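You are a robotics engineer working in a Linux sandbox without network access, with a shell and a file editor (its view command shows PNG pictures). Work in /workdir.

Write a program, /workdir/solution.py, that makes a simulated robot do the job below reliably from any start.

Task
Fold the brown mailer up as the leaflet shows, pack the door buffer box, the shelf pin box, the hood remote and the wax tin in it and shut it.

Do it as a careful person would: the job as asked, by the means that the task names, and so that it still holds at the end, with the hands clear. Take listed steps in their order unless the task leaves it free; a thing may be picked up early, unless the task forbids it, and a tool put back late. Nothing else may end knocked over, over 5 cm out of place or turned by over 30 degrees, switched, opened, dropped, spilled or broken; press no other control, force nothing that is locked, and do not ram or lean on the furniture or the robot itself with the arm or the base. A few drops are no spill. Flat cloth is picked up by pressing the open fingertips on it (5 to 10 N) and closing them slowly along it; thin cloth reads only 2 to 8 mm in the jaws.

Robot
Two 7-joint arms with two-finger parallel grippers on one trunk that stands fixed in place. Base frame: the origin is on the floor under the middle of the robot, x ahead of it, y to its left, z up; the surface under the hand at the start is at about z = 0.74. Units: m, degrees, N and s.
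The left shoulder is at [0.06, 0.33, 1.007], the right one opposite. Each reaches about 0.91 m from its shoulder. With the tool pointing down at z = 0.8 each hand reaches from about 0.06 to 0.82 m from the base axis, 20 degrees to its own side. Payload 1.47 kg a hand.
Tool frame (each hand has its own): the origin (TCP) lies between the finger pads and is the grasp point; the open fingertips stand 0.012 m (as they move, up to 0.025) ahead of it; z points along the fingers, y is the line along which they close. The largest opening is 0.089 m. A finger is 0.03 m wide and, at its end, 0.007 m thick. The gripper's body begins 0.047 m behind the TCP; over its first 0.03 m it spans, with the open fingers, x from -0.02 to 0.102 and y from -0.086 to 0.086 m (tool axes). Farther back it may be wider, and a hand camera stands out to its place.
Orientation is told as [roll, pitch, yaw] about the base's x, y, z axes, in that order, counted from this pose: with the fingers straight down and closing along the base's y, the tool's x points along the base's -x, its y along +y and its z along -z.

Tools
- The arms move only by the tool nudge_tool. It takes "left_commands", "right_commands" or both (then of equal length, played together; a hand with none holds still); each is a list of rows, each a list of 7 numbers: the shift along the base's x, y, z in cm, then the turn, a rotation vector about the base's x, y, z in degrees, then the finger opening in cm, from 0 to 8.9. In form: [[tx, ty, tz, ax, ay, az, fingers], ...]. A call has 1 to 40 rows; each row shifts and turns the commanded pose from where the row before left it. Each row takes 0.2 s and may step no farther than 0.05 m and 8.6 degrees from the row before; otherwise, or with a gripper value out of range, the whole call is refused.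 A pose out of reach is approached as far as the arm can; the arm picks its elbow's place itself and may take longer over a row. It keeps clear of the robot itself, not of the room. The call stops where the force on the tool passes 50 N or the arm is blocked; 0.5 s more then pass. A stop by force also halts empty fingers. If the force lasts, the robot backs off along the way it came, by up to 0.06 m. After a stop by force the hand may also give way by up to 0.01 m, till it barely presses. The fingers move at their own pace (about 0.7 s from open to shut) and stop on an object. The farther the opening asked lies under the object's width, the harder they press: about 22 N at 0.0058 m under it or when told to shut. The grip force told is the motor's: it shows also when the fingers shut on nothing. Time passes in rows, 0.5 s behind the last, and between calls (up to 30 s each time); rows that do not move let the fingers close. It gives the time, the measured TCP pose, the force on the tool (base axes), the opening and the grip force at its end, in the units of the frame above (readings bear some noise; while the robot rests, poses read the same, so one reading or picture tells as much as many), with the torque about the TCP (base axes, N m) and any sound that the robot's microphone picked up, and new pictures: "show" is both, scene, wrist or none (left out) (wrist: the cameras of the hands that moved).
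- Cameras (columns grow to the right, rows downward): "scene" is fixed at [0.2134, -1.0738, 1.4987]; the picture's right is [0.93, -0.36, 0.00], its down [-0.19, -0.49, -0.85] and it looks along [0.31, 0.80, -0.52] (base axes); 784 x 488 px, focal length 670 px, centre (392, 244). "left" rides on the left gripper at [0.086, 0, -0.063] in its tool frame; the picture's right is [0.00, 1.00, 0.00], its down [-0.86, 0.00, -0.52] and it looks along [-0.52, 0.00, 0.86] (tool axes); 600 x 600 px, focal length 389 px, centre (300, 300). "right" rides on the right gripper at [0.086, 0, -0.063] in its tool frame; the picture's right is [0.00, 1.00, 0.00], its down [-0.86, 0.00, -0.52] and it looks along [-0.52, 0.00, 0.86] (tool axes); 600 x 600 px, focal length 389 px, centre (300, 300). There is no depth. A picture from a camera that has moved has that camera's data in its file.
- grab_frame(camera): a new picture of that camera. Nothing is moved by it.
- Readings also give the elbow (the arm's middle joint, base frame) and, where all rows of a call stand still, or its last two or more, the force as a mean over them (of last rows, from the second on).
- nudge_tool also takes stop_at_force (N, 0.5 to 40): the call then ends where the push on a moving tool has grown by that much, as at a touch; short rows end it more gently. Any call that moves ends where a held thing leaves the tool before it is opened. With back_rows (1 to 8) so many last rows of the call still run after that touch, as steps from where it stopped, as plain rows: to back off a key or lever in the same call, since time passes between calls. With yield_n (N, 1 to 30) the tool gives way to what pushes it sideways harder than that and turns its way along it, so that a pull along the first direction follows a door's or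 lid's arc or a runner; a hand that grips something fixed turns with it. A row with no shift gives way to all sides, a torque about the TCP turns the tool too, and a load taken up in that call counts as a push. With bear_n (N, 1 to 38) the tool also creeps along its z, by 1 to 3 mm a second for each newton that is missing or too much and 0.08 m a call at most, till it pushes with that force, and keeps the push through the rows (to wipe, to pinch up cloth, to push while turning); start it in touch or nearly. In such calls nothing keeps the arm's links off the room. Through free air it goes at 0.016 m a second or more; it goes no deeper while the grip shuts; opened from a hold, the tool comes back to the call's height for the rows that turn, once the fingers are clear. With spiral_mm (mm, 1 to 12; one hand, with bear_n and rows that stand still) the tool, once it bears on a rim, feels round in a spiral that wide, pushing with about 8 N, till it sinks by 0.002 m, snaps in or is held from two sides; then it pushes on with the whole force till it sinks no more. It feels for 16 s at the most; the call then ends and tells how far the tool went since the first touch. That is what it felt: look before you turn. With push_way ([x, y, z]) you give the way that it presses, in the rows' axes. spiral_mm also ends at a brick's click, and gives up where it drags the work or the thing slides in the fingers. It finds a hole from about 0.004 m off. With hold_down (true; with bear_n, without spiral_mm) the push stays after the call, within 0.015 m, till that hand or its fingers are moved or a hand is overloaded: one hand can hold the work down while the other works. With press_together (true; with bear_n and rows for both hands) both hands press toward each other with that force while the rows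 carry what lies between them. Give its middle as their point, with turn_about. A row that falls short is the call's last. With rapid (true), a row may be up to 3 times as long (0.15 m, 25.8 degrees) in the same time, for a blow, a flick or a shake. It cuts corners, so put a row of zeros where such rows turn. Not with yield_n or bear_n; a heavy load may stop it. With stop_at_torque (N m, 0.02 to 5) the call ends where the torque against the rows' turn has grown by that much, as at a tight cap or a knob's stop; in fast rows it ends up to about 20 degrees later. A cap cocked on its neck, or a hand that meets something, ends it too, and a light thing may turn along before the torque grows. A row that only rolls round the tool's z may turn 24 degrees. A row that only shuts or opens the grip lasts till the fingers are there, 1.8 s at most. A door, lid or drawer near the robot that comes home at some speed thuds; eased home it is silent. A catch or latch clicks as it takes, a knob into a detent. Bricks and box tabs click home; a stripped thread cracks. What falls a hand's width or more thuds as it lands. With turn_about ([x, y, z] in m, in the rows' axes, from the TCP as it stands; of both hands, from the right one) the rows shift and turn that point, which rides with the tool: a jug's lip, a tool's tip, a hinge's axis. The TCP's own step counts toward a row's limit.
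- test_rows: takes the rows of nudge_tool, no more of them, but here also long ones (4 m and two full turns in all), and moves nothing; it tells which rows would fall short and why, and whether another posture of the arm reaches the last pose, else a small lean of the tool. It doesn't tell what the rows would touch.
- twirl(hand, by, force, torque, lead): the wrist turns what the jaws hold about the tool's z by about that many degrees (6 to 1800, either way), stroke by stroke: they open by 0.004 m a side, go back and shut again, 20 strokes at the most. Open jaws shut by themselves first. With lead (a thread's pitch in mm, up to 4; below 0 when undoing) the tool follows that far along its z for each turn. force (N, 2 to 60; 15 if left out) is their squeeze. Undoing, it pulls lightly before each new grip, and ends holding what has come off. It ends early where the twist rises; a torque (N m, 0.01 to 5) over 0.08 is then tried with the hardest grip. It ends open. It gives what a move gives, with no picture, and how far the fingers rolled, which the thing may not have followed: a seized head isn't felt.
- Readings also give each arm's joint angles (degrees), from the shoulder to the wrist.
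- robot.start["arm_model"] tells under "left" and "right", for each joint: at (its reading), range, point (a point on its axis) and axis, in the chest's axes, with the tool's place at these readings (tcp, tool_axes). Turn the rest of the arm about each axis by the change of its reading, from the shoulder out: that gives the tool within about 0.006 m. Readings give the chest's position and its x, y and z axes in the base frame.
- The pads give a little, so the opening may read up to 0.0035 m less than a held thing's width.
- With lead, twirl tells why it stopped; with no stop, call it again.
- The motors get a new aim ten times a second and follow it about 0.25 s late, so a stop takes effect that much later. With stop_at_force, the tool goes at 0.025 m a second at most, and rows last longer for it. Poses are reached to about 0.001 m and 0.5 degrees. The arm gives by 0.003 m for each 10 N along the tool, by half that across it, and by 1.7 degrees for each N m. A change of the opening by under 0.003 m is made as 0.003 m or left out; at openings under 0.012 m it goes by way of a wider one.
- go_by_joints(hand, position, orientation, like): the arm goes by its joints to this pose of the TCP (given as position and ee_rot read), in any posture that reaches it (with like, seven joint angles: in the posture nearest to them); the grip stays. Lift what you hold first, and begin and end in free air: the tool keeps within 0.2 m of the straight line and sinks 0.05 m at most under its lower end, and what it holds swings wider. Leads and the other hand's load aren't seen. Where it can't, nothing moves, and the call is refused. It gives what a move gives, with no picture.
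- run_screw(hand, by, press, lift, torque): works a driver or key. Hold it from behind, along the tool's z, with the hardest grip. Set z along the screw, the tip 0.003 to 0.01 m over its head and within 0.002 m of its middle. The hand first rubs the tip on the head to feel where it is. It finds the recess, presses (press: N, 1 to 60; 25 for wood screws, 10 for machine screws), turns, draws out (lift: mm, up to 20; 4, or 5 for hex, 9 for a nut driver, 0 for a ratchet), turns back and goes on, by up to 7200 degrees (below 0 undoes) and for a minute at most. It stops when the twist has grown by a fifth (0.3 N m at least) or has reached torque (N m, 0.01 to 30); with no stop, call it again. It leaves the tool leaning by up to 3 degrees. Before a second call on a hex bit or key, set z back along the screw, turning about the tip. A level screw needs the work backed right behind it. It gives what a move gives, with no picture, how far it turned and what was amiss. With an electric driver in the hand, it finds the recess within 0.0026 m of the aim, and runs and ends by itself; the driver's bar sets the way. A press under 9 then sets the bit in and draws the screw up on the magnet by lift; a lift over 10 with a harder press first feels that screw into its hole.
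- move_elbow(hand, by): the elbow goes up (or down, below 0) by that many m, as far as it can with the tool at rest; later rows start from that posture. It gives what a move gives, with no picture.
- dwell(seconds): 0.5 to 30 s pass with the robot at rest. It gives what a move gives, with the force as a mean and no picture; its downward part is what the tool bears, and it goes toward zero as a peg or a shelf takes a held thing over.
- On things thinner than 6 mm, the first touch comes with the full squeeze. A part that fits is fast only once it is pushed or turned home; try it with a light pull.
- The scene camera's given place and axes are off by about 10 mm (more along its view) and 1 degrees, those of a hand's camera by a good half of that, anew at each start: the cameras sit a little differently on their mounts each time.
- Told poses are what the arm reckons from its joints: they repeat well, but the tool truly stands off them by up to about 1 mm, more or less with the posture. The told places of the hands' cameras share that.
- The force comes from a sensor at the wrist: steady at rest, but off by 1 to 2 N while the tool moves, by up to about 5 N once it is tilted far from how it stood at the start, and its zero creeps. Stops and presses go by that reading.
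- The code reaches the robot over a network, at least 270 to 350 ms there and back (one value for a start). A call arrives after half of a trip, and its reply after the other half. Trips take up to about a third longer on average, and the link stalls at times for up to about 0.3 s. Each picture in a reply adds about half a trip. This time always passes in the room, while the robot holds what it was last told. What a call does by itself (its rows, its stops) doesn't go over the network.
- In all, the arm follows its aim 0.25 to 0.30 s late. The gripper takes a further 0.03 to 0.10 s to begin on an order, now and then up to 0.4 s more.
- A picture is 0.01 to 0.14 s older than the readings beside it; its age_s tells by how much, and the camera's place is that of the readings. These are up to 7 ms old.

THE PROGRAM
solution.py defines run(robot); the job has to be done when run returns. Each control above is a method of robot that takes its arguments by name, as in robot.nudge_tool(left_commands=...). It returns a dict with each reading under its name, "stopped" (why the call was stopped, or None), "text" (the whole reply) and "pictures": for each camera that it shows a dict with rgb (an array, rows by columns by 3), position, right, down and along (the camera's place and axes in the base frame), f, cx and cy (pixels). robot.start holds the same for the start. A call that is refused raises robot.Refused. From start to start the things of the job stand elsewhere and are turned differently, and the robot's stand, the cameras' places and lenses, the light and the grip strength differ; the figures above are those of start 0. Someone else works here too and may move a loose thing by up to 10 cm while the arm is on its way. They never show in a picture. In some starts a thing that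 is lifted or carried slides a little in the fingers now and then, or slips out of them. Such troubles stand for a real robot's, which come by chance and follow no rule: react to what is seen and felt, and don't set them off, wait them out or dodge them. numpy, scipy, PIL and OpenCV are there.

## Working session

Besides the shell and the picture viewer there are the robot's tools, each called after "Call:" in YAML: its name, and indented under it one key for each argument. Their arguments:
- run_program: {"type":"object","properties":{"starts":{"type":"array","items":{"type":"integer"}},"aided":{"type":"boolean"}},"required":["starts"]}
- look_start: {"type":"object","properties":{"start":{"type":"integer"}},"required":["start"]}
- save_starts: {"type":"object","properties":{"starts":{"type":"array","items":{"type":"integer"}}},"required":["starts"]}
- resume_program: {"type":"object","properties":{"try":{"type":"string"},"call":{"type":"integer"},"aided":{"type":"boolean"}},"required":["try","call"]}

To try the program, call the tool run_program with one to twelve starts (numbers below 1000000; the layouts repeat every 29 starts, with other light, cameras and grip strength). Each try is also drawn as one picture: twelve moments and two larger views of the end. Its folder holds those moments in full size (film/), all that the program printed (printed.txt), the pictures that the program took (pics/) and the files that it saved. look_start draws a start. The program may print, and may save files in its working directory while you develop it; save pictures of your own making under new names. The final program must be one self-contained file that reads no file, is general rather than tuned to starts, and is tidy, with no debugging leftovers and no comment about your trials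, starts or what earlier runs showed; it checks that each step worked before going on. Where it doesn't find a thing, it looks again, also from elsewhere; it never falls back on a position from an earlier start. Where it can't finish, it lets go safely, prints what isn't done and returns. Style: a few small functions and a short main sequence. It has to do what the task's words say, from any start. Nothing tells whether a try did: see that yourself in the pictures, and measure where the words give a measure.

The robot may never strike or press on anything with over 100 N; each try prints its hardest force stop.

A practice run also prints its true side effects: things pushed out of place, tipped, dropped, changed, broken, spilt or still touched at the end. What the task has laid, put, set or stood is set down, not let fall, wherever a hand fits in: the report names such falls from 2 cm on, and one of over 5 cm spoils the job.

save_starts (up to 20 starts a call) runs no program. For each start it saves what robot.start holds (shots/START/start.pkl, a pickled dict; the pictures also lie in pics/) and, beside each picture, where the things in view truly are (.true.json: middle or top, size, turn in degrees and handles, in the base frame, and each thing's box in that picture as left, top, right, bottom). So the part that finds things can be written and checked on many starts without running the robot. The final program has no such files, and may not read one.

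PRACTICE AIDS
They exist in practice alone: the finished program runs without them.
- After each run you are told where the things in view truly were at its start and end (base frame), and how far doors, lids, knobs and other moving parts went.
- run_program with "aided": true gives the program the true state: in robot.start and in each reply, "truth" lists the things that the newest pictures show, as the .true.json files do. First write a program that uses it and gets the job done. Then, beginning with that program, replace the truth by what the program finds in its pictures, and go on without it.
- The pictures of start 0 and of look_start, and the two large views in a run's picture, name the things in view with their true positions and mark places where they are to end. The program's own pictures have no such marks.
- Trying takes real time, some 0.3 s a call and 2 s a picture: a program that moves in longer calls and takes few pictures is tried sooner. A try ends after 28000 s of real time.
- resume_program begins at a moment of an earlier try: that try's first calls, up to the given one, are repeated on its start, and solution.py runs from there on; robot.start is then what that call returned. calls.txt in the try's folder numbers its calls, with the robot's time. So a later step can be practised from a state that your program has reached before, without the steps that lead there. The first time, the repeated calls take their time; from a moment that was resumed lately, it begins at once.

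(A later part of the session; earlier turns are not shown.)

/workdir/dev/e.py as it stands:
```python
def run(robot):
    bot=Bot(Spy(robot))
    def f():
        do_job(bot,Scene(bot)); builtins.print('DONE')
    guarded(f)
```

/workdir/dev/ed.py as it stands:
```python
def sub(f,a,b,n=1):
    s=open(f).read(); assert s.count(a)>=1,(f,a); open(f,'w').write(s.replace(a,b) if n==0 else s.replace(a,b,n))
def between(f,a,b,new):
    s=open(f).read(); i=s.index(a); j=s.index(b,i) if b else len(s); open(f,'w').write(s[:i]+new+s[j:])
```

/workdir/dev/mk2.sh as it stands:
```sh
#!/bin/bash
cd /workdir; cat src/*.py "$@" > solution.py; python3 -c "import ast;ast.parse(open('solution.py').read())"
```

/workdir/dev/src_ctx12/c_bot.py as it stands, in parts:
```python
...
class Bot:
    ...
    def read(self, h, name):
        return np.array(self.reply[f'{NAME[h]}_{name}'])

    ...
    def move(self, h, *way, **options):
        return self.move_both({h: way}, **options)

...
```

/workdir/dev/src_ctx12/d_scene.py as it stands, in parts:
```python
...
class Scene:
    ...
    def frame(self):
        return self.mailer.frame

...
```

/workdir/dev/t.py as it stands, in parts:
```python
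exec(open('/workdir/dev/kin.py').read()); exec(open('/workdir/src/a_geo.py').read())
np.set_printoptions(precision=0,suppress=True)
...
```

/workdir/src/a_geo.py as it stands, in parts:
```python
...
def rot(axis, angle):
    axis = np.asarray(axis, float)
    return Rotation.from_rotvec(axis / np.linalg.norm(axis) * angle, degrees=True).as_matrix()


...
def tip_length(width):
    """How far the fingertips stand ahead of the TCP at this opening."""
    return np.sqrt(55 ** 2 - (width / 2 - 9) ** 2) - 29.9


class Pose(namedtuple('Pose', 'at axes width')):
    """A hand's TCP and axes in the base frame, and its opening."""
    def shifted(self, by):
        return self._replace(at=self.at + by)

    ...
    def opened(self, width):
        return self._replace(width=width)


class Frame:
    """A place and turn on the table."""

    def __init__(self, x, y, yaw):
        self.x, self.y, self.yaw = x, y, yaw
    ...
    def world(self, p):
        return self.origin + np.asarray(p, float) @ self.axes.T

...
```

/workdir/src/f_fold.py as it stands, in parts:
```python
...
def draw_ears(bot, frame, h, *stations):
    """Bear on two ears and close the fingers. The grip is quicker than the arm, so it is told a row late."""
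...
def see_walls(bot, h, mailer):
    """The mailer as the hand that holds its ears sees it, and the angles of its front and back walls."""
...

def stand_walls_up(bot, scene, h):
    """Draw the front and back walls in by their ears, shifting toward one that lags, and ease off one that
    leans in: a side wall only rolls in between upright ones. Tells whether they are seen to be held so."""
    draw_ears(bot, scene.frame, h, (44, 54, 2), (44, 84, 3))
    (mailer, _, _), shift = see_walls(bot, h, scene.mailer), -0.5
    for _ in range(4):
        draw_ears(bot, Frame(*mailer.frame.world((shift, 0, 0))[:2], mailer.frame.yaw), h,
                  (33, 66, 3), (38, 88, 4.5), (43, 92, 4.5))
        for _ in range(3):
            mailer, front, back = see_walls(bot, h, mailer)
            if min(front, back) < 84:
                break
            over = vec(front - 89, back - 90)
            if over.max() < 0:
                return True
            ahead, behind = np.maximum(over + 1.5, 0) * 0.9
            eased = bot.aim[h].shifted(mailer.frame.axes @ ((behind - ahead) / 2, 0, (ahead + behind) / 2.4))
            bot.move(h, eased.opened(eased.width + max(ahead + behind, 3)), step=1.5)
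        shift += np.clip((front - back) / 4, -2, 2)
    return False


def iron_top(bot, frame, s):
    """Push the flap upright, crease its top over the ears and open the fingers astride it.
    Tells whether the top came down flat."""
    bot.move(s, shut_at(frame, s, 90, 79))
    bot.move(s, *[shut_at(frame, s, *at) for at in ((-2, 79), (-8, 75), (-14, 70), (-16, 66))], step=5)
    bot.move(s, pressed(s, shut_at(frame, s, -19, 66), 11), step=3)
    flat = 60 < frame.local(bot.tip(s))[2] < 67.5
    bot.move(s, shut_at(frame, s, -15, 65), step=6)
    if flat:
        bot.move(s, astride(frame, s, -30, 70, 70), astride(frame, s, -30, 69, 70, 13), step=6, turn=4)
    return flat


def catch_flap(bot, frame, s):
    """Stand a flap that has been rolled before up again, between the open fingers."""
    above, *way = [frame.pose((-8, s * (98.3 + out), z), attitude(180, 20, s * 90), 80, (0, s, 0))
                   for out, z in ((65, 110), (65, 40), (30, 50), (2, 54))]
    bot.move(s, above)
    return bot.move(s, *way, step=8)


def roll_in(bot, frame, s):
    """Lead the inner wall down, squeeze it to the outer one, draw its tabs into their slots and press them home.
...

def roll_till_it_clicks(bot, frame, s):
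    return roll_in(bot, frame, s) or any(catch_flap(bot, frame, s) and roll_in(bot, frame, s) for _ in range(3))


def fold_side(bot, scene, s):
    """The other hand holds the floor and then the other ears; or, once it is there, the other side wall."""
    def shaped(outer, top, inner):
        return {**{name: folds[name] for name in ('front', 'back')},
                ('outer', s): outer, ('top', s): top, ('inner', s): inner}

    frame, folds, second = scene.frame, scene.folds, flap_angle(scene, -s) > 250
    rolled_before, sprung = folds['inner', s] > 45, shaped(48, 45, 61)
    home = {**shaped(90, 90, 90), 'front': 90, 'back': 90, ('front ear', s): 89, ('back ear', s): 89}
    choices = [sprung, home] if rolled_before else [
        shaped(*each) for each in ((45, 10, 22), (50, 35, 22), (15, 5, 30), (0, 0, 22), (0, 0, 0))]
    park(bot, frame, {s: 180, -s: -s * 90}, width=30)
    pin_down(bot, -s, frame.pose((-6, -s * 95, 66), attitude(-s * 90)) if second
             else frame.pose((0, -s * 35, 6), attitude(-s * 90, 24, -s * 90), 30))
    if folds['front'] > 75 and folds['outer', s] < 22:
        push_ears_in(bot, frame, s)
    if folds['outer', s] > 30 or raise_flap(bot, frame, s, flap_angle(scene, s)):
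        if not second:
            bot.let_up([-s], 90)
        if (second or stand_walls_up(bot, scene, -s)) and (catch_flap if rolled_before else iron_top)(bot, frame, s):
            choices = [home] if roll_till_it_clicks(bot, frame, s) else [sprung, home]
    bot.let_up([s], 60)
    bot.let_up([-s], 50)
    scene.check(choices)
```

```bash
cd /workdir; for s in 705 686 669 642; do echo == $s; grep -E "  X |walls|SHORT" runs/097_start$s/log.txt | cut -c1-150; done
```

```text
== 705
  walls 87/89 83/83 [1.6 2.1]
  X 201 first          f=89.4 b=83.1 lid=-9 ears 89 85 tip[-0.3 88.8 55.9] w25.9 F[-0.4  0.6  5.3]
  X 205 draw -0.5 0 (43, 92, 4.5) f=91.0 b=88.9 lid=-9 ears 85 83 tip[-0.9 90.2 50. ] w14.0 F[-0.9  0.4  6.8]
  X 206 z              f=90.8 b=88.9 lid=-9 ears 85 83 tip[-1.2 90.3 50.2] w14.0 F[ 0.4 -0.2  4.2]
  X 207 z              f=90.8 b=88.9 lid=-9 ears 85 83 tip[-1.2 90.3 50.2] w14.0 F[0.1 0.  4.4]
  X 208 z              f=90.0 b=87.7 lid=-9 ears 84 83 tip[-1.1 90.5 51.1] w14.0 F[ 0.6 -0.1  3.4]
  X 212 draw -0.5 0 (43, 92, 4.5) f=92.1 b=90.0 lid=-9 ears 87 85 tip[-0.3 89.7 50.3] w14.0 F[0.3 0.3 6. ]
  X 213 u-             f=92.2 b=90.6 lid=-9 ears 87 85 tip[-0.9 89.9 50. ] w14.0 F[ 0.5 -0.1  5.9]
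  X 214 u-             f=92.3 b=89.4 lid=-9 ears 86 84 tip[-2.7 90.2 49.4] w14.0 F[0.5 0.1 4.8]
  X 215 u-             f=92.3 b=88.3 lid=-9 ears 86 84 tip[-4.5 90.2 49.1] w14.4 F[0.4 0.9 4.9]
  X 219 draw -0.5 0 (43, 92, 4.5) f=89.4 b=90.2 lid=-9 ears 85 87 tip[ 1.4 89.3 51.1] w13.7 F[-1.5  0.4  8.6]
  X 220 u+             f=89.4 b=90.1 lid=-9 ears 85 87 tip[ 1.6 89.2 51.1] w13.7 F[-3.3  0.8  9.5]
  X 221 u+             f=88.3 b=90.0 lid=-9 ears 85 87 tip[ 3.1 89.1 50.7] w14.0 F[-3.1 -0.2  8.7]
  X 222 u+             f=86.6 b=89.8 lid=-9 ears 85 87 tip[ 4.4 89.  50.7] w14.0 F[-2.4  0.4  7. ]
  X 226 draw -0.5 0 (43, 92, 4.5) f=89.4 b=89.7 lid=-9 ears 86 87 tip[ 1.2 89.7 51.5] w13.7 F[-1.   0.3  7.9]
  X 227 tilt+          f=87.7 b=89.4 lid=-9 ears 86 87 tip[ 1.1 89.2 51.7] w13.7 F[-2.7  0.9  7.7]
  X 228 tilt+          f=84.3 b=88.8 lid=-9 ears 85 87 tip[ 1.1 89.4 52.6] w14.0 F[-2.6 -0.1  8.1]
  X 229 tilt+          f=82.0 b=88.3 lid=-9 ears 85 87 tip[ 1.  89.1 53.1] w13.7 F[-2.4  0.7  9.2]
  X 233 draw -0.5 0 (43, 92, 4.5) f=90.6 b=90.6 lid=-9 ears 85 86 tip[ 1.2 89.8 50.8] w13.7 F[-1.5  1.4  8.9]
  X 234 front out      f=89.8 b=90.6 lid=-9 ears 85 86 tip[-0.4 89.7 51.1] w17.3 F[-0.7  0.6  7.2]
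  X 235 front out      f=89.3 b=90.6 lid=-9 ears 85 86 tip[-1.6 89.8 51. ] w20.5 F[-0.5  0.7  6.6]
  X 236 front out      f=88.3 b=90.6 lid=-9 ears 85 86 tip[-3.1 89.6 50.9] w23.8 F[-0.8  1.2  7.6]
  X 240 draw 3 0 (43, 92, 4.5) f=70.1 b=90.6 lid=-9 ears 80 86 tip[ 3.4 90.8 50.8] w14.4 F[-3.1  1.4  8.2]
  X 244 draw -4 0 (43, 92, 4.5) f=91.6 b=64.8 lid=-9 ears 84 79 tip[-0.4 91.3 48.2] w14.4 F[-0.1  0.1  3.9]
  X 248 draw 0 5 (43, 92, 4.5) f=70.1 b=86.4 lid=-9 ears 80 85 tip[ 4.5 91.5 48.8] w14.8 F[-1.6  0.6  5.9]
  X 252 draw 0 -5 (43, 92, 4.5) f=70.1 b=92.3 lid=-9 ears 80 86 tip[ 7.  91.7 52.9] w14.4 F[-2.   0.9  9.9]
  X 256 draw -0.5 0 (38, 86, 4) f=70.1 b=85.7 lid=-9 ears 80 86 tip[ 7.2 93.2 57.8] w35.3 F[-2.1  0.8  7.8]
  walls 71/89 86/86 [-6.8  0.9]
  X 261 draw -0.5 0 (43, 86, 4.5) f=70.1 b=88.4 lid=-9 ears 80 90 tip[ 5.5 91.7 56.4] w25.2 F[-2.9  1.2  9.7]
  X 265 draw 2 0 (38, 86, 4) f=70.1 b=85.0 lid=-9 ears 80 87 tip[ 9.8 92.2 59.2] w36.4 F[-1.5  1.   8.5]
  walls 71/89 85/85 [-6.6  0.8]
  X 270 draw 2 0 (43, 86, 4.5) f=70.1 b=87.9 lid=-9 ears 80 88 tip[ 7.2 92.3 56.8] w25.6 F[-2.3  0.7  9. ]
FAILED Failed('experiment') ['guarded:1726', 'f:1860', 'do_job:1823', 'fold_side:1426', 'stand_walls_up:1856']
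== 686
  walls 83/84 83/83 [-0.7  2.4]
  X 195 first          f=83.7 b=83.2 lid=-9 ears 86 85 tip[ 0.5 90.8 55.2] w26.4 F[-0.4  1.2  4.8]
  X 199 draw -0.5 0 (43, 92, 4.5) f=91.4 b=87.1 lid=-9 ears 86 82 tip[-2.1 92.1 49.6] w14.1 F[0.1 0.9 6.4]
  X 200 z              f=91.2 b=87.1 lid=-9 ears 86 82 tip[-2.5 92.1 49.7] w13.5 F[0.1 1.1 4.3]
  X 201 z              f=90.4 b=86.6 lid=-9 ears 86 82 tip[-3.1 92.2 50.5] w14.1 F[0.9 0.8 3. ]
  X 202 z              f=90.0 b=86.0 lid=-9 ears 85 81 tip[-3.  92.7 51. ] w14.1 F[1.2 0.  2.4]
  X 206 draw -0.5 0 (43, 92, 4.5) f=92.3 b=88.9 lid=-9 ears 88 84 tip[-0.8 91.1 50.3] w13.5 F[ 0.4 -0.2  6.1]
  X 207 u-             f=92.3 b=88.9 lid=-9 ears 88 84 tip[-1.5 91.  50.2] w13.5 F[1.  0.4 5.8]
  X 208 u-             f=92.3 b=87.1 lid=-9 ears 88 83 tip[-3.1 91.2 50.1] w14.1 F[0.9 0.2 4.5]
  X 209 u-             f=92.3 b=86.0 lid=-9 ears 88 82 tip[-4.7 91.2 49.7] w14.1 F[1.1 0.2 3.9]
  X 213 draw -0.5 0 (43, 92, 4.5) f=87.7 b=89.3 lid=-9 ears 84 83 tip[ 0.7 92.6 50.8] w13.5 F[0.1 0.5 6.1]
  X 214 u+             f=87.7 b=89.2 lid=-9 ears 84 83 tip[ 1.  92.6 50.8] w13.5 F[-1.7  1.2  7.3]
  X 215 u+             f=87.1 b=89.0 lid=-9 ears 84 83 tip[ 2.3 92.5 50.6] w13.5 F[-2.   0.7  6.7]
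  X 216 u+             f=86.0 b=88.9 lid=-9 ears 83 83 tip[ 4.  92.4 50.5] w13.5 F[-1.8  0.8  7.2]
  X 220 draw -0.5 0 (43, 92, 4.5) f=89.4 b=89.6 lid=-9 ears 86 86 tip[ 0.4 91.9 50.5] w13.5 F[-1.2  0.5  7. ]
  X 221 tilt+          f=88.9 b=89.6 lid=-9 ears 86 86 tip[ 0.2 92.1 51.1] w13.5 F[-2.   0.6  7.6]
  X 222 tilt+          f=85.4 b=89.1 lid=-9 ears 86 86 tip[-0.2 91.7 51.4] w13.5 F[-1.6  0.9  8. ]
  X 223 tilt+          f=82.5 b=88.3 lid=-9 ears 85 86 tip[ 0.1 91.6 52.4] w13.5 F[-1.8  0.6  8.6]
  X 227 draw -0.5 0 (43, 92, 4.5) f=87.7 b=90.0 lid=-9 ears 85 84 tip[ 0.1 92.5 50.6] w12.9 F[0.2 0.9 6.6]
  X 228 front out      f=87.1 b=89.9 lid=-9 ears 85 85 tip[-1.5 92.3 50.5] w17.7 F[0.2 1.  6.3]
  X 229 front out      f=86.5 b=90.0 lid=-9 ears 85 85 tip[-2.5 92.2 50.4] w20.7 F[0.6 0.5 5.9]
  X 230 front out      f=85.3 b=90.0 lid=-9 ears 85 84 tip[-4.3 92.5 50.4] w24.0 F[0.4 0.8 6.1]
  X 234 draw 3 0 (43, 92, 4.5) f=69.6 b=90.6 lid=-9 ears 80 86 tip[ 4.3 92.2 52. ] w14.4 F[-2.   1.7  9.4]
  X 238 draw -4 0 (43, 92, 4.5) f=90.5 b=89.4 lid=-9 ears 86 83 tip[-2.2 91.9 49.9] w14.1 F[1.6 0.2 5.2]
  X 242 draw 0 5 (43, 92, 4.5) f=87.1 b=86.5 lid=-9 ears 83 83 tip[ 1.2 92.2 49. ] w13.5 F[-0.5  0.8  5.2]
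  X 246 draw 0 -5 (43, 92, 4.5) f=88.3 b=92.0 lid=-9 ears 85 83 tip[ 3.5 92.4 50.5] w13.5 F[-0.3 -0.   6.3]
  X 250 draw -0.5 0 (38, 86, 4) f=76.1 b=86.5 lid=-9 ears 83 87 tip[ 3.4 92.8 58.5] w35.7 F[0.1 0.5 7.6]
  walls 75/76 86/86 [-4.8  1.7]
  X 255 draw -0.5 0 (43, 86, 4.5) f=80.8 b=88.0 lid=-9 ears 84 86 tip[ 2.8 92.2 55.4] w25.2 F[0.4 0.4 8. ]
  X 259 draw 2 0 (38, 86, 4) f=69.6 b=84.9 lid=-9 ears 80 85 tip[ 8.6 93.  58.3] w36.3 F[-0.3  1.7  7.5]
  walls 67/70 85/85 [-5.6  1.6]
  X 264 draw 2 0 (43, 86, 4.5) f=69.6 b=87.9 lid=-9 ears 80 86 tip[ 7.6 92.5 56.7] w24.9 F[-1.   1.7  9.8]
FAILED Failed('experiment') ['guarded:1726', 'f:1860', 'do_job:1823', 'fold_side:1426', 'stand_walls_up:1856']
== 669
  walls 86/86 80/57 [0.3 1.4]
  X 203 first          f=85.5 b=80.3 lid=-9 ears 88 83 tip[-2.3 91.6 56.1] w26.9 F[-0.6  0.2  4.7]
  X 207 draw -0.5 0 (43, 92, 4.5) f=92.0 b=87.1 lid=-9 ears 85 80 tip[-2.9 93.  50. ] w14.1 F[-0.3  0.4  4.8]
  X 208 z              f=91.7 b=87.1 lid=-9 ears 85 80 tip[-3.1 93.  50.2] w14.1 F[-0.3  0.7  3.7]
  X 209 z              f=91.7 b=86.6 lid=-9 ears 85 80 tip[-3.1 93.  50.3] w14.1 F[-0.1  0.9  3.7]
  X 210 z              f=90.4 b=85.4 lid=-9 ears 84 80 tip[-2.7 93.2 51.7] w14.1 F[1.  0.8 3.1]
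  X 214 draw -0.5 0 (43, 92, 4.5) f=91.4 b=87.7 lid=-9 ears 86 82 tip[-0.3 92.9 49.8] w14.1 F[-0.5  1.   5.8]
  X 215 u-             f=91.0 b=88.3 lid=-9 ears 86 82 tip[-1.9 93.1 49.8] w14.4 F[0.2 0.6 5.2]
  X 216 u-             f=90.7 b=87.7 lid=-9 ears 86 82 tip[-2.9 93.2 49.7] w14.4 F[1.1 0.2 4. ]
  X 217 u-             f=90.8 b=87.1 lid=-9 ears 86 82 tip[-4.5 93.2 49.3] w14.7 F[0.9 0.5 4. ]
  X 221 draw -0.5 0 (43, 92, 4.5) f=90.5 b=86.6 lid=-9 ears 86 84 tip[ 0.9 91.9 49.7] w14.4 F[-0.1  0.2  5.4]
  X 222 u+             f=90.5 b=86.6 lid=-9 ears 86 84 tip[ 1.2 91.9 49.7] w14.4 F[-1.   0.3  5. ]
  X 223 u+             f=90.6 b=86.6 lid=-9 ears 86 84 tip[ 2.7 91.4 49.2] w14.7 F[-1.3  1.   4.4]
  X 224 u+             f=90.0 b=86.6 lid=-9 ears 86 84 tip[ 2.  91.6 49.2] w14.7 F[-1.4  0.4  3.5]
  X 228 draw -0.5 0 (43, 92, 4.5) f=88.3 b=89.8 lid=-9 ears 84 83 tip[-1.1 92.2 49.8] w12.5 F[-0.1  0.6  5.6]
  X 229 tilt+          f=86.6 b=88.7 lid=-9 ears 84 83 tip[-0.8 92.1 51.1] w12.5 F[-1.9  1.4  7.6]
  X 230 tilt+          f=84.9 b=88.5 lid=-9 ears 84 84 tip[-0.9 93.1 51.5] w12.5 F[-1.4  0.4  6.8]
  X 231 tilt+          f=82.0 b=87.2 lid=-9 ears 84 84 tip[-0.4 93.1 52.5] w14.7 F[-2.3  0.8  8.6]
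  X 235 draw -0.5 0 (43, 92, 4.5) f=92.0 b=90.0 lid=-9 ears 87 83 tip[-1.2 93.2 50.2] w14.1 F[0.5 0.6 6.2]
  X 236 front out      f=91.6 b=90.0 lid=-9 ears 86 83 tip[-2.3 93.3 50.2] w16.6 F[0.7 0.7 5.8]
  X 237 front out      f=90.9 b=90.0 lid=-9 ears 86 83 tip[-4.  93.5 50.2] w20.8 F[-0.   0.9  6.6]
  X 238 front out      f=90.1 b=90.6 lid=-9 ears 86 83 tip[-5.2 93.5 49.8] w24.3 F[0.3 0.6 5.7]
  X 242 draw 3 0 (43, 92, 4.5) f=69.6 b=89.9 lid=-9 ears 80 86 tip[ 3.3 92.4 50.8] w14.1 F[-2.2  0.7  7.6]
  X 246 draw -4 0 (43, 92, 4.5) f=92.3 b=64.5 lid=-9 ears 85 78 tip[-2.1 93.5 48.9] w14.1 F[0.6 0.1 4.3]
  X 250 draw 0 5 (43, 92, 4.5) f=85.4 b=86.3 lid=-9 ears 83 83 tip[ 2.3 94.7 49.6] w14.4 F[-0.4  0.4  5.6]
  X 254 draw 0 -5 (43, 92, 4.5) f=88.3 b=91.9 lid=-9 ears 87 84 tip[ 3.6 93.5 50.2] w14.7 F[-1.   1.1  7.5]
  X 258 draw -0.5 0 (38, 86, 4) f=75.5 b=84.9 lid=-9 ears 81 85 tip[ 3.7 95.1 58.8] w34.6 F[-0.1  1.2  6.8]
  walls 74/86 85/85 [-3.4 -0.6]
  X 263 draw -0.5 0 (43, 86, 4.5) f=69.6 b=87.3 lid=-9 ears 80 86 tip[ 4.8 94.3 56.4] w26.9 F[-1.5  1.6  8.5]
  X 267 draw 2 0 (38, 86, 4) f=69.6 b=87.2 lid=-9 ears 80 84 tip[ 8.9 95.6 60.6] w36.5 F[0.1 2.4 9.4]
  walls 68/86 87/87 [-3.7 -0.8]
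  X 272 draw 2 0 (43, 86, 4.5) f=69.6 b=88.1 lid=-9 ears 80 88 tip[ 6.5 93.9 57. ] w25.3 F[-1.   1.   9.2]
FAILED Failed('experiment') ['guarded:1726', 'f:1860', 'do_job:1823', 'fold_side:1426', 'stand_walls_up:1856']
== 642
  walls 84/85 83/57 [0.8 3.4]
  X 218 first          f=84.8 b=84.2 lid=-9 ears 86 87 tip[-0.5 90.1 55.9] w26.8 F[-0.   0.8  3.8]
  X 222 draw -0.5 0 (43, 92, 4.5) f=87.7 b=89.8 lid=-9 ears 84 86 tip[ 0.6 92.6 51. ] w13.6 F[-0.5  0.6  8.2]
  X 223 z              f=87.7 b=89.8 lid=-9 ears 83 85 tip[ 0.6 92.8 51. ] w13.6 F[-0.1 -0.5  6.6]
  X 224 z              f=87.7 b=89.7 lid=-9 ears 83 85 tip[ 0.2 92.2 51. ] w13.6 F[0.3 0.3 4.8]
  X 225 z              f=87.1 b=89.4 lid=-9 ears 83 84 tip[-0.  92.3 51.1] w13.6 F[ 1.2 -0.1  3.5]
  X 229 draw -0.5 0 (43, 92, 4.5) f=85.4 b=90.0 lid=-9 ears 83 87 tip[ 2.1 92.7 51.6] w14.0 F[-0.5  1.1  8.4]
  X 230 u-             f=85.4 b=90.2 lid=-9 ears 83 87 tip[ 1.5 92.8 51.4] w14.0 F[0.6 1.2 7.4]
  X 231 u-             f=86.0 b=90.3 lid=-9 ears 83 87 tip[-0.5 93.2 50.4] w14.4 F[0.7 0.1 6.2]
  X 232 u-             f=86.2 b=90.6 lid=-9 ears 83 87 tip[-2.2 92.7 49.3] w14.4 F[0.9 0.5 5.2]
  X 236 draw -0.5 0 (43, 92, 4.5) f=69.6 b=90.9 lid=-9 ears 79 87 tip[ 3.5 92.8 51.8] w14.4 F[-2.5  0.7 10.1]
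  X 237 u+             f=69.6 b=90.7 lid=-9 ears 79 87 tip[ 4.4 92.8 51.7] w14.4 F[-2.7  0.8  9.1]
  X 238 u+             f=69.6 b=90.6 lid=-9 ears 79 88 tip[ 6.1 92.7 51.5] w14.8 F[-2.7  0.8  9.8]
  X 239 u+             f=69.6 b=90.1 lid=-9 ears 79 87 tip[ 7.5 92.9 51.7] w14.8 F[-2.4  1.3  9.2]
  X 243 draw -0.5 0 (43, 92, 4.5) f=84.9 b=89.8 lid=-9 ears 82 87 tip[ 3.1 93.1 50.9] w14.0 F[-0.5  0.5  7.7]
  X 244 tilt+          f=83.1 b=89.4 lid=-9 ears 82 87 tip[ 2.4 93.1 52. ] w14.0 F[-2.2  1.5  9. ]
  X 245 tilt+          f=69.6 b=88.9 lid=-9 ears 79 87 tip[ 2.8 93.  52. ] w14.4 F[-1.9 -0.3  8.4]
  X 246 tilt+          f=69.6 b=87.7 lid=-9 ears 79 87 tip[ 2.7 93.  52.1] w14.4 F[-2.5 -0.   9.5]
  X 250 draw -0.5 0 (43, 92, 4.5) f=69.6 b=91.3 lid=-9 ears 79 88 tip[ 3.  92.8 51.2] w13.6 F[-2.8 -0.4  8.9]
  X 251 front out      f=69.6 b=92.2 lid=-9 ears 79 87 tip[-2.3 93.4 50. ] w17.6 F[-1.5  0.3  5.7]
  X 252 front out      f=68.8 b=92.1 lid=-9 ears 78 87 tip[-2.9 93.5 49.9] w20.4 F[-0.6 -0.2  4.9]
  X 253 front out      f=67.0 b=91.2 lid=-9 ears 78 87 tip[-3.7 93.4 50.7] w23.2 F[0.6 0.3 5.1]
  X 257 draw 3 0 (43, 92, 4.5) f=69.6 b=90.5 lid=-9 ears 79 87 tip[ 4.8 93.3 50.8] w14.8 F[-1.9  0.1  8.2]
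  X 261 draw -4 0 (43, 92, 4.5) f=92.3 b=89.4 lid=-9 ears 86 84 tip[-1.8 93.5 49.7] w14.4 F[ 0.6 -0.2  4.8]
  X 265 draw 0 5 (43, 92, 4.5) f=87.1 b=86.7 lid=-9 ears 81 84 tip[ 0.4 94.1 49.6] w14.4 F[-0.1  0.3  4.8]
  X 269 draw 0 -5 (43, 92, 4.5) f=90.9 b=92.3 lid=-9 ears 85 83 tip[ 1.4 93.7 49.7] w14.4 F[-0.4  0.2  5.4]
  X 273 draw -0.5 0 (38, 86, 4) f=78.5 b=86.0 lid=-9 ears 82 87 tip[ 1.9 94.6 58. ] w35.6 F[-0.8  1.1  7.9]
  walls 77/85 85/57 [0.2 3.1]
  X 278 draw -0.5 0 (43, 86, 4.5) f=81.4 b=87.8 lid=-9 ears 82 86 tip[ 2.7 93.  55. ] w24.8 F[0.3 1.3 6.9]
  X 282 draw 2 0 (38, 86, 4) f=69.6 b=86.6 lid=-9 ears 79 86 tip[ 5.8 94.  58.9] w35.6 F[-1.   0.2  8.8]
  walls 67/85 86/87 [0. 3.]
  X 287 draw 2 0 (43, 86, 4.5) f=69.6 b=88.5 lid=-9 ears 79 88 tip[ 5.6 93.  56.2] w24.8 F[-1.5  0.5  9.2]
FAILED Failed('experiment') ['guarded:1726', 'f:1860', 'do_job:1823', 'fold_side:1426', 'stand_walls_up:1856']
```

```bash
cd /workdir
python3 - <<'EOF'
exec(open('dev/ed.py').read())
sub('src/a_geo.py','''        return self._replace(width=width)
''','''        return self._replace(width=width)

    def rocked(self, turn):
        """Turned about the fingertips."""
        reach = self.axes[:, 2] * tip_length(self.width)
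        return Pose(self.at + reach - turn @ reach, turn @ self.axes, self.width)
''')
between('src/f_fold.py','def stand_walls_up(','def iron_top(','''def ease_walls(bot, h, mailer):
    """A side wall that rolls in drags the front wall inward and jams on it, unless that starts short of upright:
    rock the hand that holds the ears off it till it does. Tells whether both walls are seen to stand right."""
    for _ in range(6):
        mailer, front, back = see_walls(bot, h, mailer)
        if front < 87.3 or back < 84:
            return min(front, back) >= 84
        rock, aim = min(0.55 * (front - 86), 2.5), bot.aim[h]
        eased = aim.rocked(rot(mailer.frame.axes[:, 1], rock)).shifted(mailer.frame.axes @ (-1.5, 0, 0.12 * rock))
        bot.move(h, eased.opened(aim.width + 3), step=1.5)
    return False


def stand_walls_up(bot, scene, h):
    """Draw the front and back walls in by their ears, shifting toward one that lags: a side wall only rolls in
    between upright ones. Tells whether they are seen to be held so."""
    draw_ears(bot, scene.frame, h, (44, 54, 2), (44, 84, 3))
    (mailer, _, _), shift = see_walls(bot, h, scene.mailer), -0.5
    for _ in range(4):
        draw_ears(bot, Frame(*mailer.frame.world((shift, 0, 0))[:2], mailer.frame.yaw), h,
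                  (33, 66, 3), (38, 88, 4.5), (43, 92, 4.5))
        mailer, front, back = see_walls(bot, h, mailer)
        if ease_walls(bot, h, mailer):
            return True
        shift += np.clip((front - back) / 4, -2, 2)
    return False


''')
between('src/f_fold.py','def roll_till_it_clicks(','def fold_side(','''def roll_till_it_clicks(bot, scene, s, second):
    return roll_in(bot, scene.frame, s) or any(
        (second or ease_walls(bot, -s, scene.mailer)) and catch_flap(bot, scene.frame, s)
        and roll_in(bot, scene.frame, s) for _ in range(2))


''')
sub('src/f_fold.py','roll_till_it_clicks(bot, frame, s) else','roll_till_it_clicks(bot, scene, s, second) else')
EOF
cat dev/ed.py; grep -n "def fit_mailer" -A48 src/b_see.py; grep -n "def choose_folds" -A14 src/b_see.py; sed -n '/^def ease_walls/,/^def iron_top/p' src/f_fold.py
```

```text
def sub(f,a,b,n=1):
    s=open(f).read(); assert s.count(a)>=1,(f,a); open(f,'w').write(s.replace(a,b) if n==0 else s.replace(a,b,n))
def between(f,a,b,new):
    s=open(f).read(); i=s.index(a); j=s.index(b,i) if b else len(s); open(f,'w').write(s[:i]+new+s[j:])
214:def fit_mailer(views, mailer, loose=(), **options):
215-    """The mailer moved, and its loose creases turned, to match the pictures; and how well it does."""
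216-    def make(x):
217-        return Mailer(Frame(*x[:3]), {**mailer.folds, **dict(zip(loose, x[3:]))})
218-
219-    f = mailer.frame
220-    x, seen = fit(views, make, [f.x, f.y, f.yaw] + [mailer.folds[name] for name in loose],
221-                  [30, 30, 10] + [10] * len(loose), **options)
222-    return make(x), seen
223-
224-
225-def bare_table(views):
226-    """The cells of DESK that show the grey table top."""
227-    votes = 0
228-    for view in views:
229-        seen = view.from_above(view.clear, DESK, 0) > 0
230-        colours = view.from_above(view.colours, DESK, 0)
231-        grey, light = seen & (np.ptp(colours, axis=2) < 0.15), colours.mean(2)
232-        votes = votes + 2 * (grey & (light > np.percentile(light[grey], 85) - 0.95)) - 1 * seen
233-    bare = cv2.morphologyEx(np.uint8(votes > 0), cv2.MORPH_OPEN, np.ones((3, 3)))
234-    _, labels, sizes, _ = cv2.connectedComponentsWithStats(bare)
235-    return (labels > 0) & (sizes[labels, cv2.CC_STAT_AREA] > 1000)
236-
237-
238-def near_edge(bare):
239-    """A frame on the table's near edge, straight ahead of the robot and facing inward."""
240-    rows = np.flatnonzero(bare.any(1))
241-    x, y = DESK.points[rows, bare[rows].argmax(1), :2].T
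242-    lines = [(x[i] - slope * y[i], slope) for i in range(0, len(x), 4) for slope in np.arange(-0.3, 0.3, 0.005)]
243-    start, slope = max(lines, key=lambda line: np.sum(abs(x - line[0] - line[1] * y) < 5))
244-    on = abs(x - start - slope * y) < 7
245-    slope, start = np.polyfit(y[on], x[on], 1)
246-    return Frame(start - DESK.step / 2, 0, -azimuth_of((1, slope)))
247-
248-
249-def mosaic(views, chart, z):
250-    """The log colours of what lies at this height, mostly from the nearest views."""
251-    total, weights = 0, 1e-9
252-    for view in views:
253-        weight = view.weight(chart, z)[..., None]
254-        total, weights = total + weight * view.from_above(view.colours, chart, z), weights + weight
255-    return np.float32(total / weights)
256-
257-
258-def painted(name, yaw, step, ground, slant):
259-    """The thing seen from above on a ground of that colour, its sides reaching as far as `slant`;
260-    and how far each cell lies outside of it, which is endlessly far where its look is not known."""
261-    def distance(patch, shift=0):
262-        x, y, length, width, radius, _ = patch
207:def choose_folds(views, mailer, choices):
208-    """The mailer with that choice of crease angles which covers most card; in doubt the first."""
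209-    mailers = [Mailer(mailer.frame, {**mailer.folds, **choice}) for choice in choices]
210-    scores = [overlap(views, each) + 250 * (each is mailers[0]) for each in mailers]
211-    return mailers[np.argmax(scores)]
212-
213-
214-def fit_mailer(views, mailer, loose=(), **options):
215-    """The mailer moved, and its loose creases turned, to match the pictures; and how well it does."""
216-    def make(x):
217-        return Mailer(Frame(*x[:3]), {**mailer.folds, **dict(zip(loose, x[3:]))})
218-
219-    f = mailer.frame
220-    x, seen = fit(views, make, [f.x, f.y, f.yaw] + [mailer.folds[name] for name in loose],
221-                  [30, 30, 10] + [10] * len(loose), **options)
def ease_walls(bot, h, mailer):
    """A side wall that rolls in drags the front wall inward and jams on it, unless that starts short of upright:
    rock the hand that holds the ears off it till it does. Tells whether both walls are seen to stand right."""
    for _ in range(6):
        mailer, front, back = see_walls(bot, h, mailer)
        if front < 87.3 or back < 84:
            return min(front, back) >= 84
        rock, aim = min(0.55 * (front - 86), 2.5), bot.aim[h]
        eased = aim.rocked(rot(mailer.frame.axes[:, 1], rock)).shifted(mailer.frame.axes @ (-1.5, 0, 0.12 * rock))
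        bot.move(h, eased.opened(aim.width + 3), step=1.5)
    return False


def stand_walls_up(bot, scene, h):
    """Draw the front and back walls in by their ears, shifting toward one that lags: a side wall only rolls in
    between upright ones. Tells whether they are seen to be held so."""
    draw_ears(bot, scene.frame, h, (44, 54, 2), (44, 84, 3))
    (mailer, _, _), shift = see_walls(bot, h, scene.mailer), -0.5
    for _ in range(4):
        draw_ears(bot, Frame(*mailer.frame.world((shift, 0, 0))[:2], mailer.frame.yaw), h,
                  (33, 66, 3), (38, 88, 4.5), (43, 92, 4.5))
        mailer, front, back = see_walls(bot, h, mailer)
        if ease_walls(bot, h, mailer):
            return True
        shift += np.clip((front - back) / 4, -2, 2)
    return False


def iron_top(bot, frame, s):
```

```bash
cd /workdir; dev/mk2.sh dev/log.py dev/e.py
```

```text
(no output)
```

Call:
run_program:
  starts: [701,705,706,710,686,669,688,689,690,691,692,693]
  aided: true

```text
start 701: the program ran to its end; ended at 1118 s after 444 calls; force stops 0; side effects: none; picture: runs/098_start701/film.png
truly, at the start (base frame, m): brown mailer middle [0.545, -0.095, 0.741], turned -70.0 degrees; door buffer box middle [0.531, -0.394, 0.748], turned 154.0 degrees; brown mailer inside top [0.549, -0.093, 0.743], turned -70.0 degrees; shelf pin box middle [0.601, 0.21, 0.749], turned -32.0 degrees; hood remote middle [0.683, -0.39, 0.748], turned -73.0 degrees; wax tin middle [0.602, 0.342, 0.749], turned -28.0 degrees; brown mailer left inner wall middle [0.477, 0.092, 0.741], turned to 0.0 degrees (shut 90.0, open 0.0); brown mailer left wall top middle [0.489, 0.06, 0.741], turned to 0.0 degrees (shut 90.0, open 0.0); brown mailer left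 outer wall middle [0.501, 0.027, 0.741], turned to -0.0 degrees (shut 90.0, open 0.0); brown mailer right front ear middle [0.503, -0.239, 0.741], turned to -0.0 degrees (shut 90.0, open 0.0); brown mailer left front ear middle [0.42, -0.012, 0.741], turned to -0.0 degrees (shut 90.0, open 0.0); brown mailer front wall middle [0.461, -0.126, 0.741], turned to 0.0 degrees (shut 90.0, open 0.0); brown mailer left back ear middle [0.587, 0.05, 0.741], turned to 0.0 degrees (shut 90.0, open 0.0); brown mailer right outer wall middle [0.59, -0.217, 0.741], turned to -0.0 degrees (shut 90.0, open 0.0); brown mailer right wall top middle [0.602, -0.25, 0.741], turned to 0.0 degrees (shut 90.0, open 0.0); brown mailer right inner wall middle [0.614, -0.282, 0.741], turned to 0.0 degrees (shut 90.0, open 0.0)
truly, at the end (base frame, m): brown mailer right wall top middle [0.49, -0.158, 0.804], turned to 92.9 degrees (shut 90.0, open 0.0); brown mailer right outer wall middle [0.49, -0.161, 0.773], turned to 89.6 degrees (shut 90.0, open 0.0); brown mailer right lid wing middle [0.49, -0.15, 0.779], turned to 89.0 degrees (shut 90.0, open 0.0); brown mailer right inner wall middle [0.49, -0.154, 0.773], turned to 86.4 degrees (shut 90.0, open 0.0); brown mailer lid middle [0.488, -0.063, 0.802], turned to 91.1 degrees (shut 90.0, open 0.0); brown mailer left wall top middle [0.485, 0.032, 0.805], turned to 89.8 degrees (shut 90.0, open 0.0); brown mailer front wall middle [0.428, -0.064, 0.773], turned to 89.2 degrees (shut 90.0, open 0.0); brown mailer tuck flap middle [0.431, -0.064, 0.772], turned to 88.5 degrees (shut 90.0, open 0.0); brown mailer back wall middle [0.546, -0.061, 0.773], turned to 91.1 degrees (shut 90.0, open 0.0); brown mailer left outer wall middle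 [0.485, 0.036, 0.773], turned to 89.6 degrees (shut 90.0, open 0.0); brown mailer left lid wing middle [0.486, 0.025, 0.779], turned to 89.1 degrees (shut 90.0, open 0.0); brown mailer left inner wall middle [0.486, 0.029, 0.774], turned to 89.6 degrees (shut 90.0, open 0.0)
truly, parts that move: brown mailer left inner wall turns from 90 (shut) to 0 (open) degrees: 0 at the start, 0 to 108.4 on the way, 89.6 at the end; brown mailer left wall top turns from 90 (shut) to 0 (open) degrees: 0 at the start, -0.1 to 98.2 on the way, 89.8 at the end; brown mailer left outer wall turns from 90 (shut) to 0 (open) degrees: -0 at the start, -0.1 to 90.4 on the way, 89.6 at the end; brown mailer right front ear turns from 90 (shut) to 0 (open) degrees: -0 at the start, -1.9 to 139 on the way, 89.5 at the end; brown mailer left front ear turns from 90 (shut) to 0 (open) degrees: -0 at the start, -1.9 to 135.2 on the way, 89.5 at the end; brown mailer front wall turns from 90 (shut) to 0 (open) degrees: 0 at the start, 0 to 135.6 on the way, 89.2 at the end; brown mailer left back ear turns from 90 (shut) to 0 (open) degrees: 0 at the start, -2.5 to 131.5 on the way, 89.5 at the end; brown mailer right outer wall turns from 90 (shut) to 0 (open) degrees: -0 at the start, -0.1 to 90.4 on the way, 89.6 at the end
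DONE

start 705: the program ran to its end; ended at 1360 s after 513 calls; force stops 0; side effects: none; picture: runs/098_start705/film.png
truly, at the start (base frame, m): brown mailer middle [0.575, 0.005, 0.741], turned -93.0 degrees; door buffer box middle [0.558, -0.285, 0.748], turned -85.0 degrees; brown mailer inside top [0.579, 0.005, 0.743], turned -93.0 degrees; shelf pin box middle [0.52, 0.307, 0.749], turned -121.0 degrees; hood remote middle [0.719, -0.296, 0.748], turned -163.0 degrees; wax tin middle [0.716, 0.243, 0.749], turned 23.0 degrees; brown mailer left front ear middle [0.493, 0.131, 0.741], turned to -0.0 degrees (shut 90.0, open 0.0); brown mailer left inner wall middle [0.587, 0.204, 0.741], turned to 0.0 degrees (shut 90.0, open 0.0); brown mailer left wall top middle [0.585, 0.169, 0.741], turned to 0.0 degrees (shut 90.0, open 0.0); brown mailer left outer wall middle [0.583, 0.135, 0.741], turned to -0.0 degrees (shut 90.0, open 0.0); brown mailer right front ear middle [0.479, -0.111, 0.741], turned to -0.0 degrees (shut 90.0, open 0.0); brown mailer front wall middle [0.485, 0.01, 0.741], turned to 0.0 degrees (shut 90.0, open 0.0); brown mailer left back ear middle [0.671, 0.121, 0.741], turned to 0.0 degrees (shut 90.0, open 0.0); brown mailer right inner wall middle [0.564, -0.194, 0.741], turned to 0.0 degrees (shut 90.0, open 0.0); brown mailer right wall top middle [0.566, -0.16, 0.741], turned to 0.0 degrees (shut 90.0, open 0.0); brown mailer right outer wall middle [0.568, -0.125, 0.741], turned to -0.0 degrees (shut 90.0, open 0.0)
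truly, at the end (base frame, m): brown mailer right wall top middle [0.514, -0.099, 0.804], turned to 93.0 degrees (shut 90.0, open 0.0); brown mailer right outer wall middle [0.514, -0.102, 0.773], turned to 89.6 degrees (shut 90.0, open 0.0); brown mailer right lid wing middle [0.515, -0.091, 0.779], turned to 89.0 degrees (shut 90.0, open 0.0); brown mailer right inner wall middle [0.514, -0.095, 0.773], turned to 86.3 degrees (shut 90.0, open 0.0); brown mailer left wall top middle [0.514, 0.092, 0.805], turned to 88.3 degrees (shut 90.0, open 0.0); brown mailer lid middle [0.515, -0.003, 0.802], turned to 91.0 degrees (shut 90.0, open 0.0); brown mailer front wall middle [0.455, -0.003, 0.773], turned to 89.2 degrees (shut 90.0, open 0.0); brown mailer tuck flap middle [0.458, -0.003, 0.772], turned to 88.6 degrees (shut 90.0, open 0.0); brown mailer left outer wall middle [0.514, 0.095, 0.773], turned to 89.6 degrees (shut 90.0, open 0.0); brown mailer left lid wing middle [0.515, 0.084, 0.779], turned to 89.1 degrees (shut 90.0, open 0.0); brown mailer back wall middle [0.573, -0.004, 0.773], turned to 91.2 degrees (shut 90.0, open 0.0); brown mailer left inner wall middle [0.514, 0.088, 0.774], turned to 91.1 degrees (shut 90.0, open 0.0)
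truly, parts that move: brown mailer left front ear turns from 90 (shut) to 0 (open) degrees: -0 at the start, -2.6 to 138.3 on the way, 89.5 at the end; brown mailer left inner wall turns from 90 (shut) to 0 (open) degrees: 0 at the start, 0 to 109.3 on the way, 91.1 at the end; brown mailer left wall top turns from 90 (shut) to 0 (open) degrees: 0 at the start, -0.2 to 98.3 on the way, 88.3 at the end; brown mailer left outer wall turns from 90 (shut) to 0 (open) degrees: -0 at the start, -0 to 90.4 on the way, 89.6 at the end; brown mailer right front ear turns from 90 (shut) to 0 (open) degrees: -0 at the start, -2.6 to 132.8 on the way, 89.5 at the end; brown mailer front wall turns from 90 (shut) to 0 (open) degrees: 0 at the start, 0 to 136.2 on the way, 89.2 at the end; brown mailer left back ear turns from 90 (shut) to 0 (open) degrees: 0 at the start, -2.5 to 137.1 on the way, 89.5 at the end; brown mailer right inner wall turns from 90 (shut) to 0 (open) degrees: 0 at the start, 0 to 110.2 on the way, 86.3 at the end
DONE

start 706: the program ran to its end; ended at 1216 s after 458 calls; force stops 0; side effects: none; picture: runs/098_start706/film.png
truly, at the start (base frame, m): brown mailer middle [0.609, -0.167, 0.741], turned -96.0 degrees; door buffer box middle [0.773, -0.427, 0.748], turned 162.0 degrees; brown mailer inside top [0.613, -0.167, 0.743], turned -96.0 degrees; shelf pin box middle [0.7, 0.092, 0.749], turned 55.0 degrees; hood remote middle [0.563, -0.466, 0.748], turned 114.0 degrees; wax tin middle [0.597, 0.163, 0.749], turned -174.0 degrees; brown mailer right inner wall middle [0.589, -0.365, 0.741], turned to 0.0 degrees (shut 90.0, open 0.0); brown mailer right wall top middle [0.592, -0.331, 0.741], turned to 0.0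 degrees (shut 90.0, open 0.0); brown mailer right outer wall middle [0.596, -0.296, 0.741], turned to -0.0 degrees (shut 90.0, open 0.0); brown mailer right front ear middle [0.508, -0.278, 0.741], turned to -0.0 degrees (shut 90.0, open 0.0); brown mailer right back ear middle [0.685, -0.296, 0.741], turned to 0.0 degrees (shut 90.0, open 0.0); brown mailer front wall middle [0.519, -0.157, 0.741], turned to 0.0 degrees (shut 90.0, open 0.0); brown mailer back wall middle [0.699, -0.176, 0.741], turned to -0.0 degrees (shut 90.0, open 0.0); brown mailer right lid wing middle [0.777, -0.295, 0.741], turned to 0.0 degrees (shut 90.0, open 0.0); brown mailer left front ear middle [0.533, -0.037, 0.741], turned to -0.0 degrees (shut 90.0, open 0.0); brown mailer lid middle [0.788, -0.185, 0.741], turned to -0.0 degrees (shut 90.0, open 0.0)
truly, at the end (base frame, m): brown mailer right wall top middle [0.547, -0.196, 0.804], turned to 92.9 degrees (shut 90.0, open 0.0); brown mailer right outer wall middle [0.547, -0.2, 0.773], turned to 89.6 degrees (shut 90.0, open 0.0); brown mailer right lid wing middle [0.547, -0.189, 0.78], turned to 89.0 degrees (shut 90.0, open 0.0); brown mailer right inner wall middle [0.547, -0.193, 0.773], turned to 86.4 degrees (shut 90.0, open 0.0); brown mailer lid middle [0.548, -0.101, 0.803], turned to 90.7 degrees (shut 90.0, open 0.0); brown mailer left wall top middle [0.547, -0.006, 0.805], turned to 89.7 degrees (shut 90.0, open 0.0); brown mailer tuck flap middle [0.491, -0.101, 0.773], turned to 88.9 degrees (shut 90.0, open 0.0); brown mailer front wall middle [0.488, -0.101, 0.773], turned to 89.5 degrees (shut 90.0, open 0.0); brown mailer back wall middle [0.605, -0.101, 0.773], turned to 90.9 degrees (shut 90.0, open 0.0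); brown mailer left lid wing middle [0.548, -0.014, 0.78], turned to 89.7 degrees (shut 90.0, open 0.0); brown mailer left outer wall middle [0.547, -0.003, 0.773], turned to 89.6 degrees (shut 90.0, open 0.0); brown mailer left inner wall middle [0.547, -0.01, 0.774], turned to 89.6 degrees (shut 90.0, open 0.0)
truly, parts that move: brown mailer right inner wall turns from 90 (shut) to 0 (open) degrees: 0 at the start, 0 to 109 on the way, 86.4 at the end; brown mailer right wall top turns from 90 (shut) to 0 (open) degrees: 0 at the start, -0.6 to 98.6 on the way, 92.9 at the end; brown mailer right outer wall turns from 90 (shut) to 0 (open) degrees: -0 at the start, -0.1 to 91.1 on the way, 89.6 at the end; brown mailer right front ear turns from 90 (shut) to 0 (open) degrees: -0 at the start, -0.9 to 139.1 on the way, 89.5 at the end; brown mailer right back ear turns from 90 (shut) to 0 (open) degrees: 0 at the start, -1 to 132.6 on the way, 89.5 at the end; brown mailer front wall turns from 90 (shut) to 0 (open) degrees: 0 at the start, 0 to 134.5 on the way, 89.5 at the end; brown mailer back wall turns from 90 (shut) to 0 (open) degrees: -0 at the start, -0 to 90.9 on the way, 90.9 at the end; brown mailer right lid wing turns from 90 (shut) to 0 (open) degrees: 0 at the start, -1.5 to 167.4 on the way, 89 at the end
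DONE

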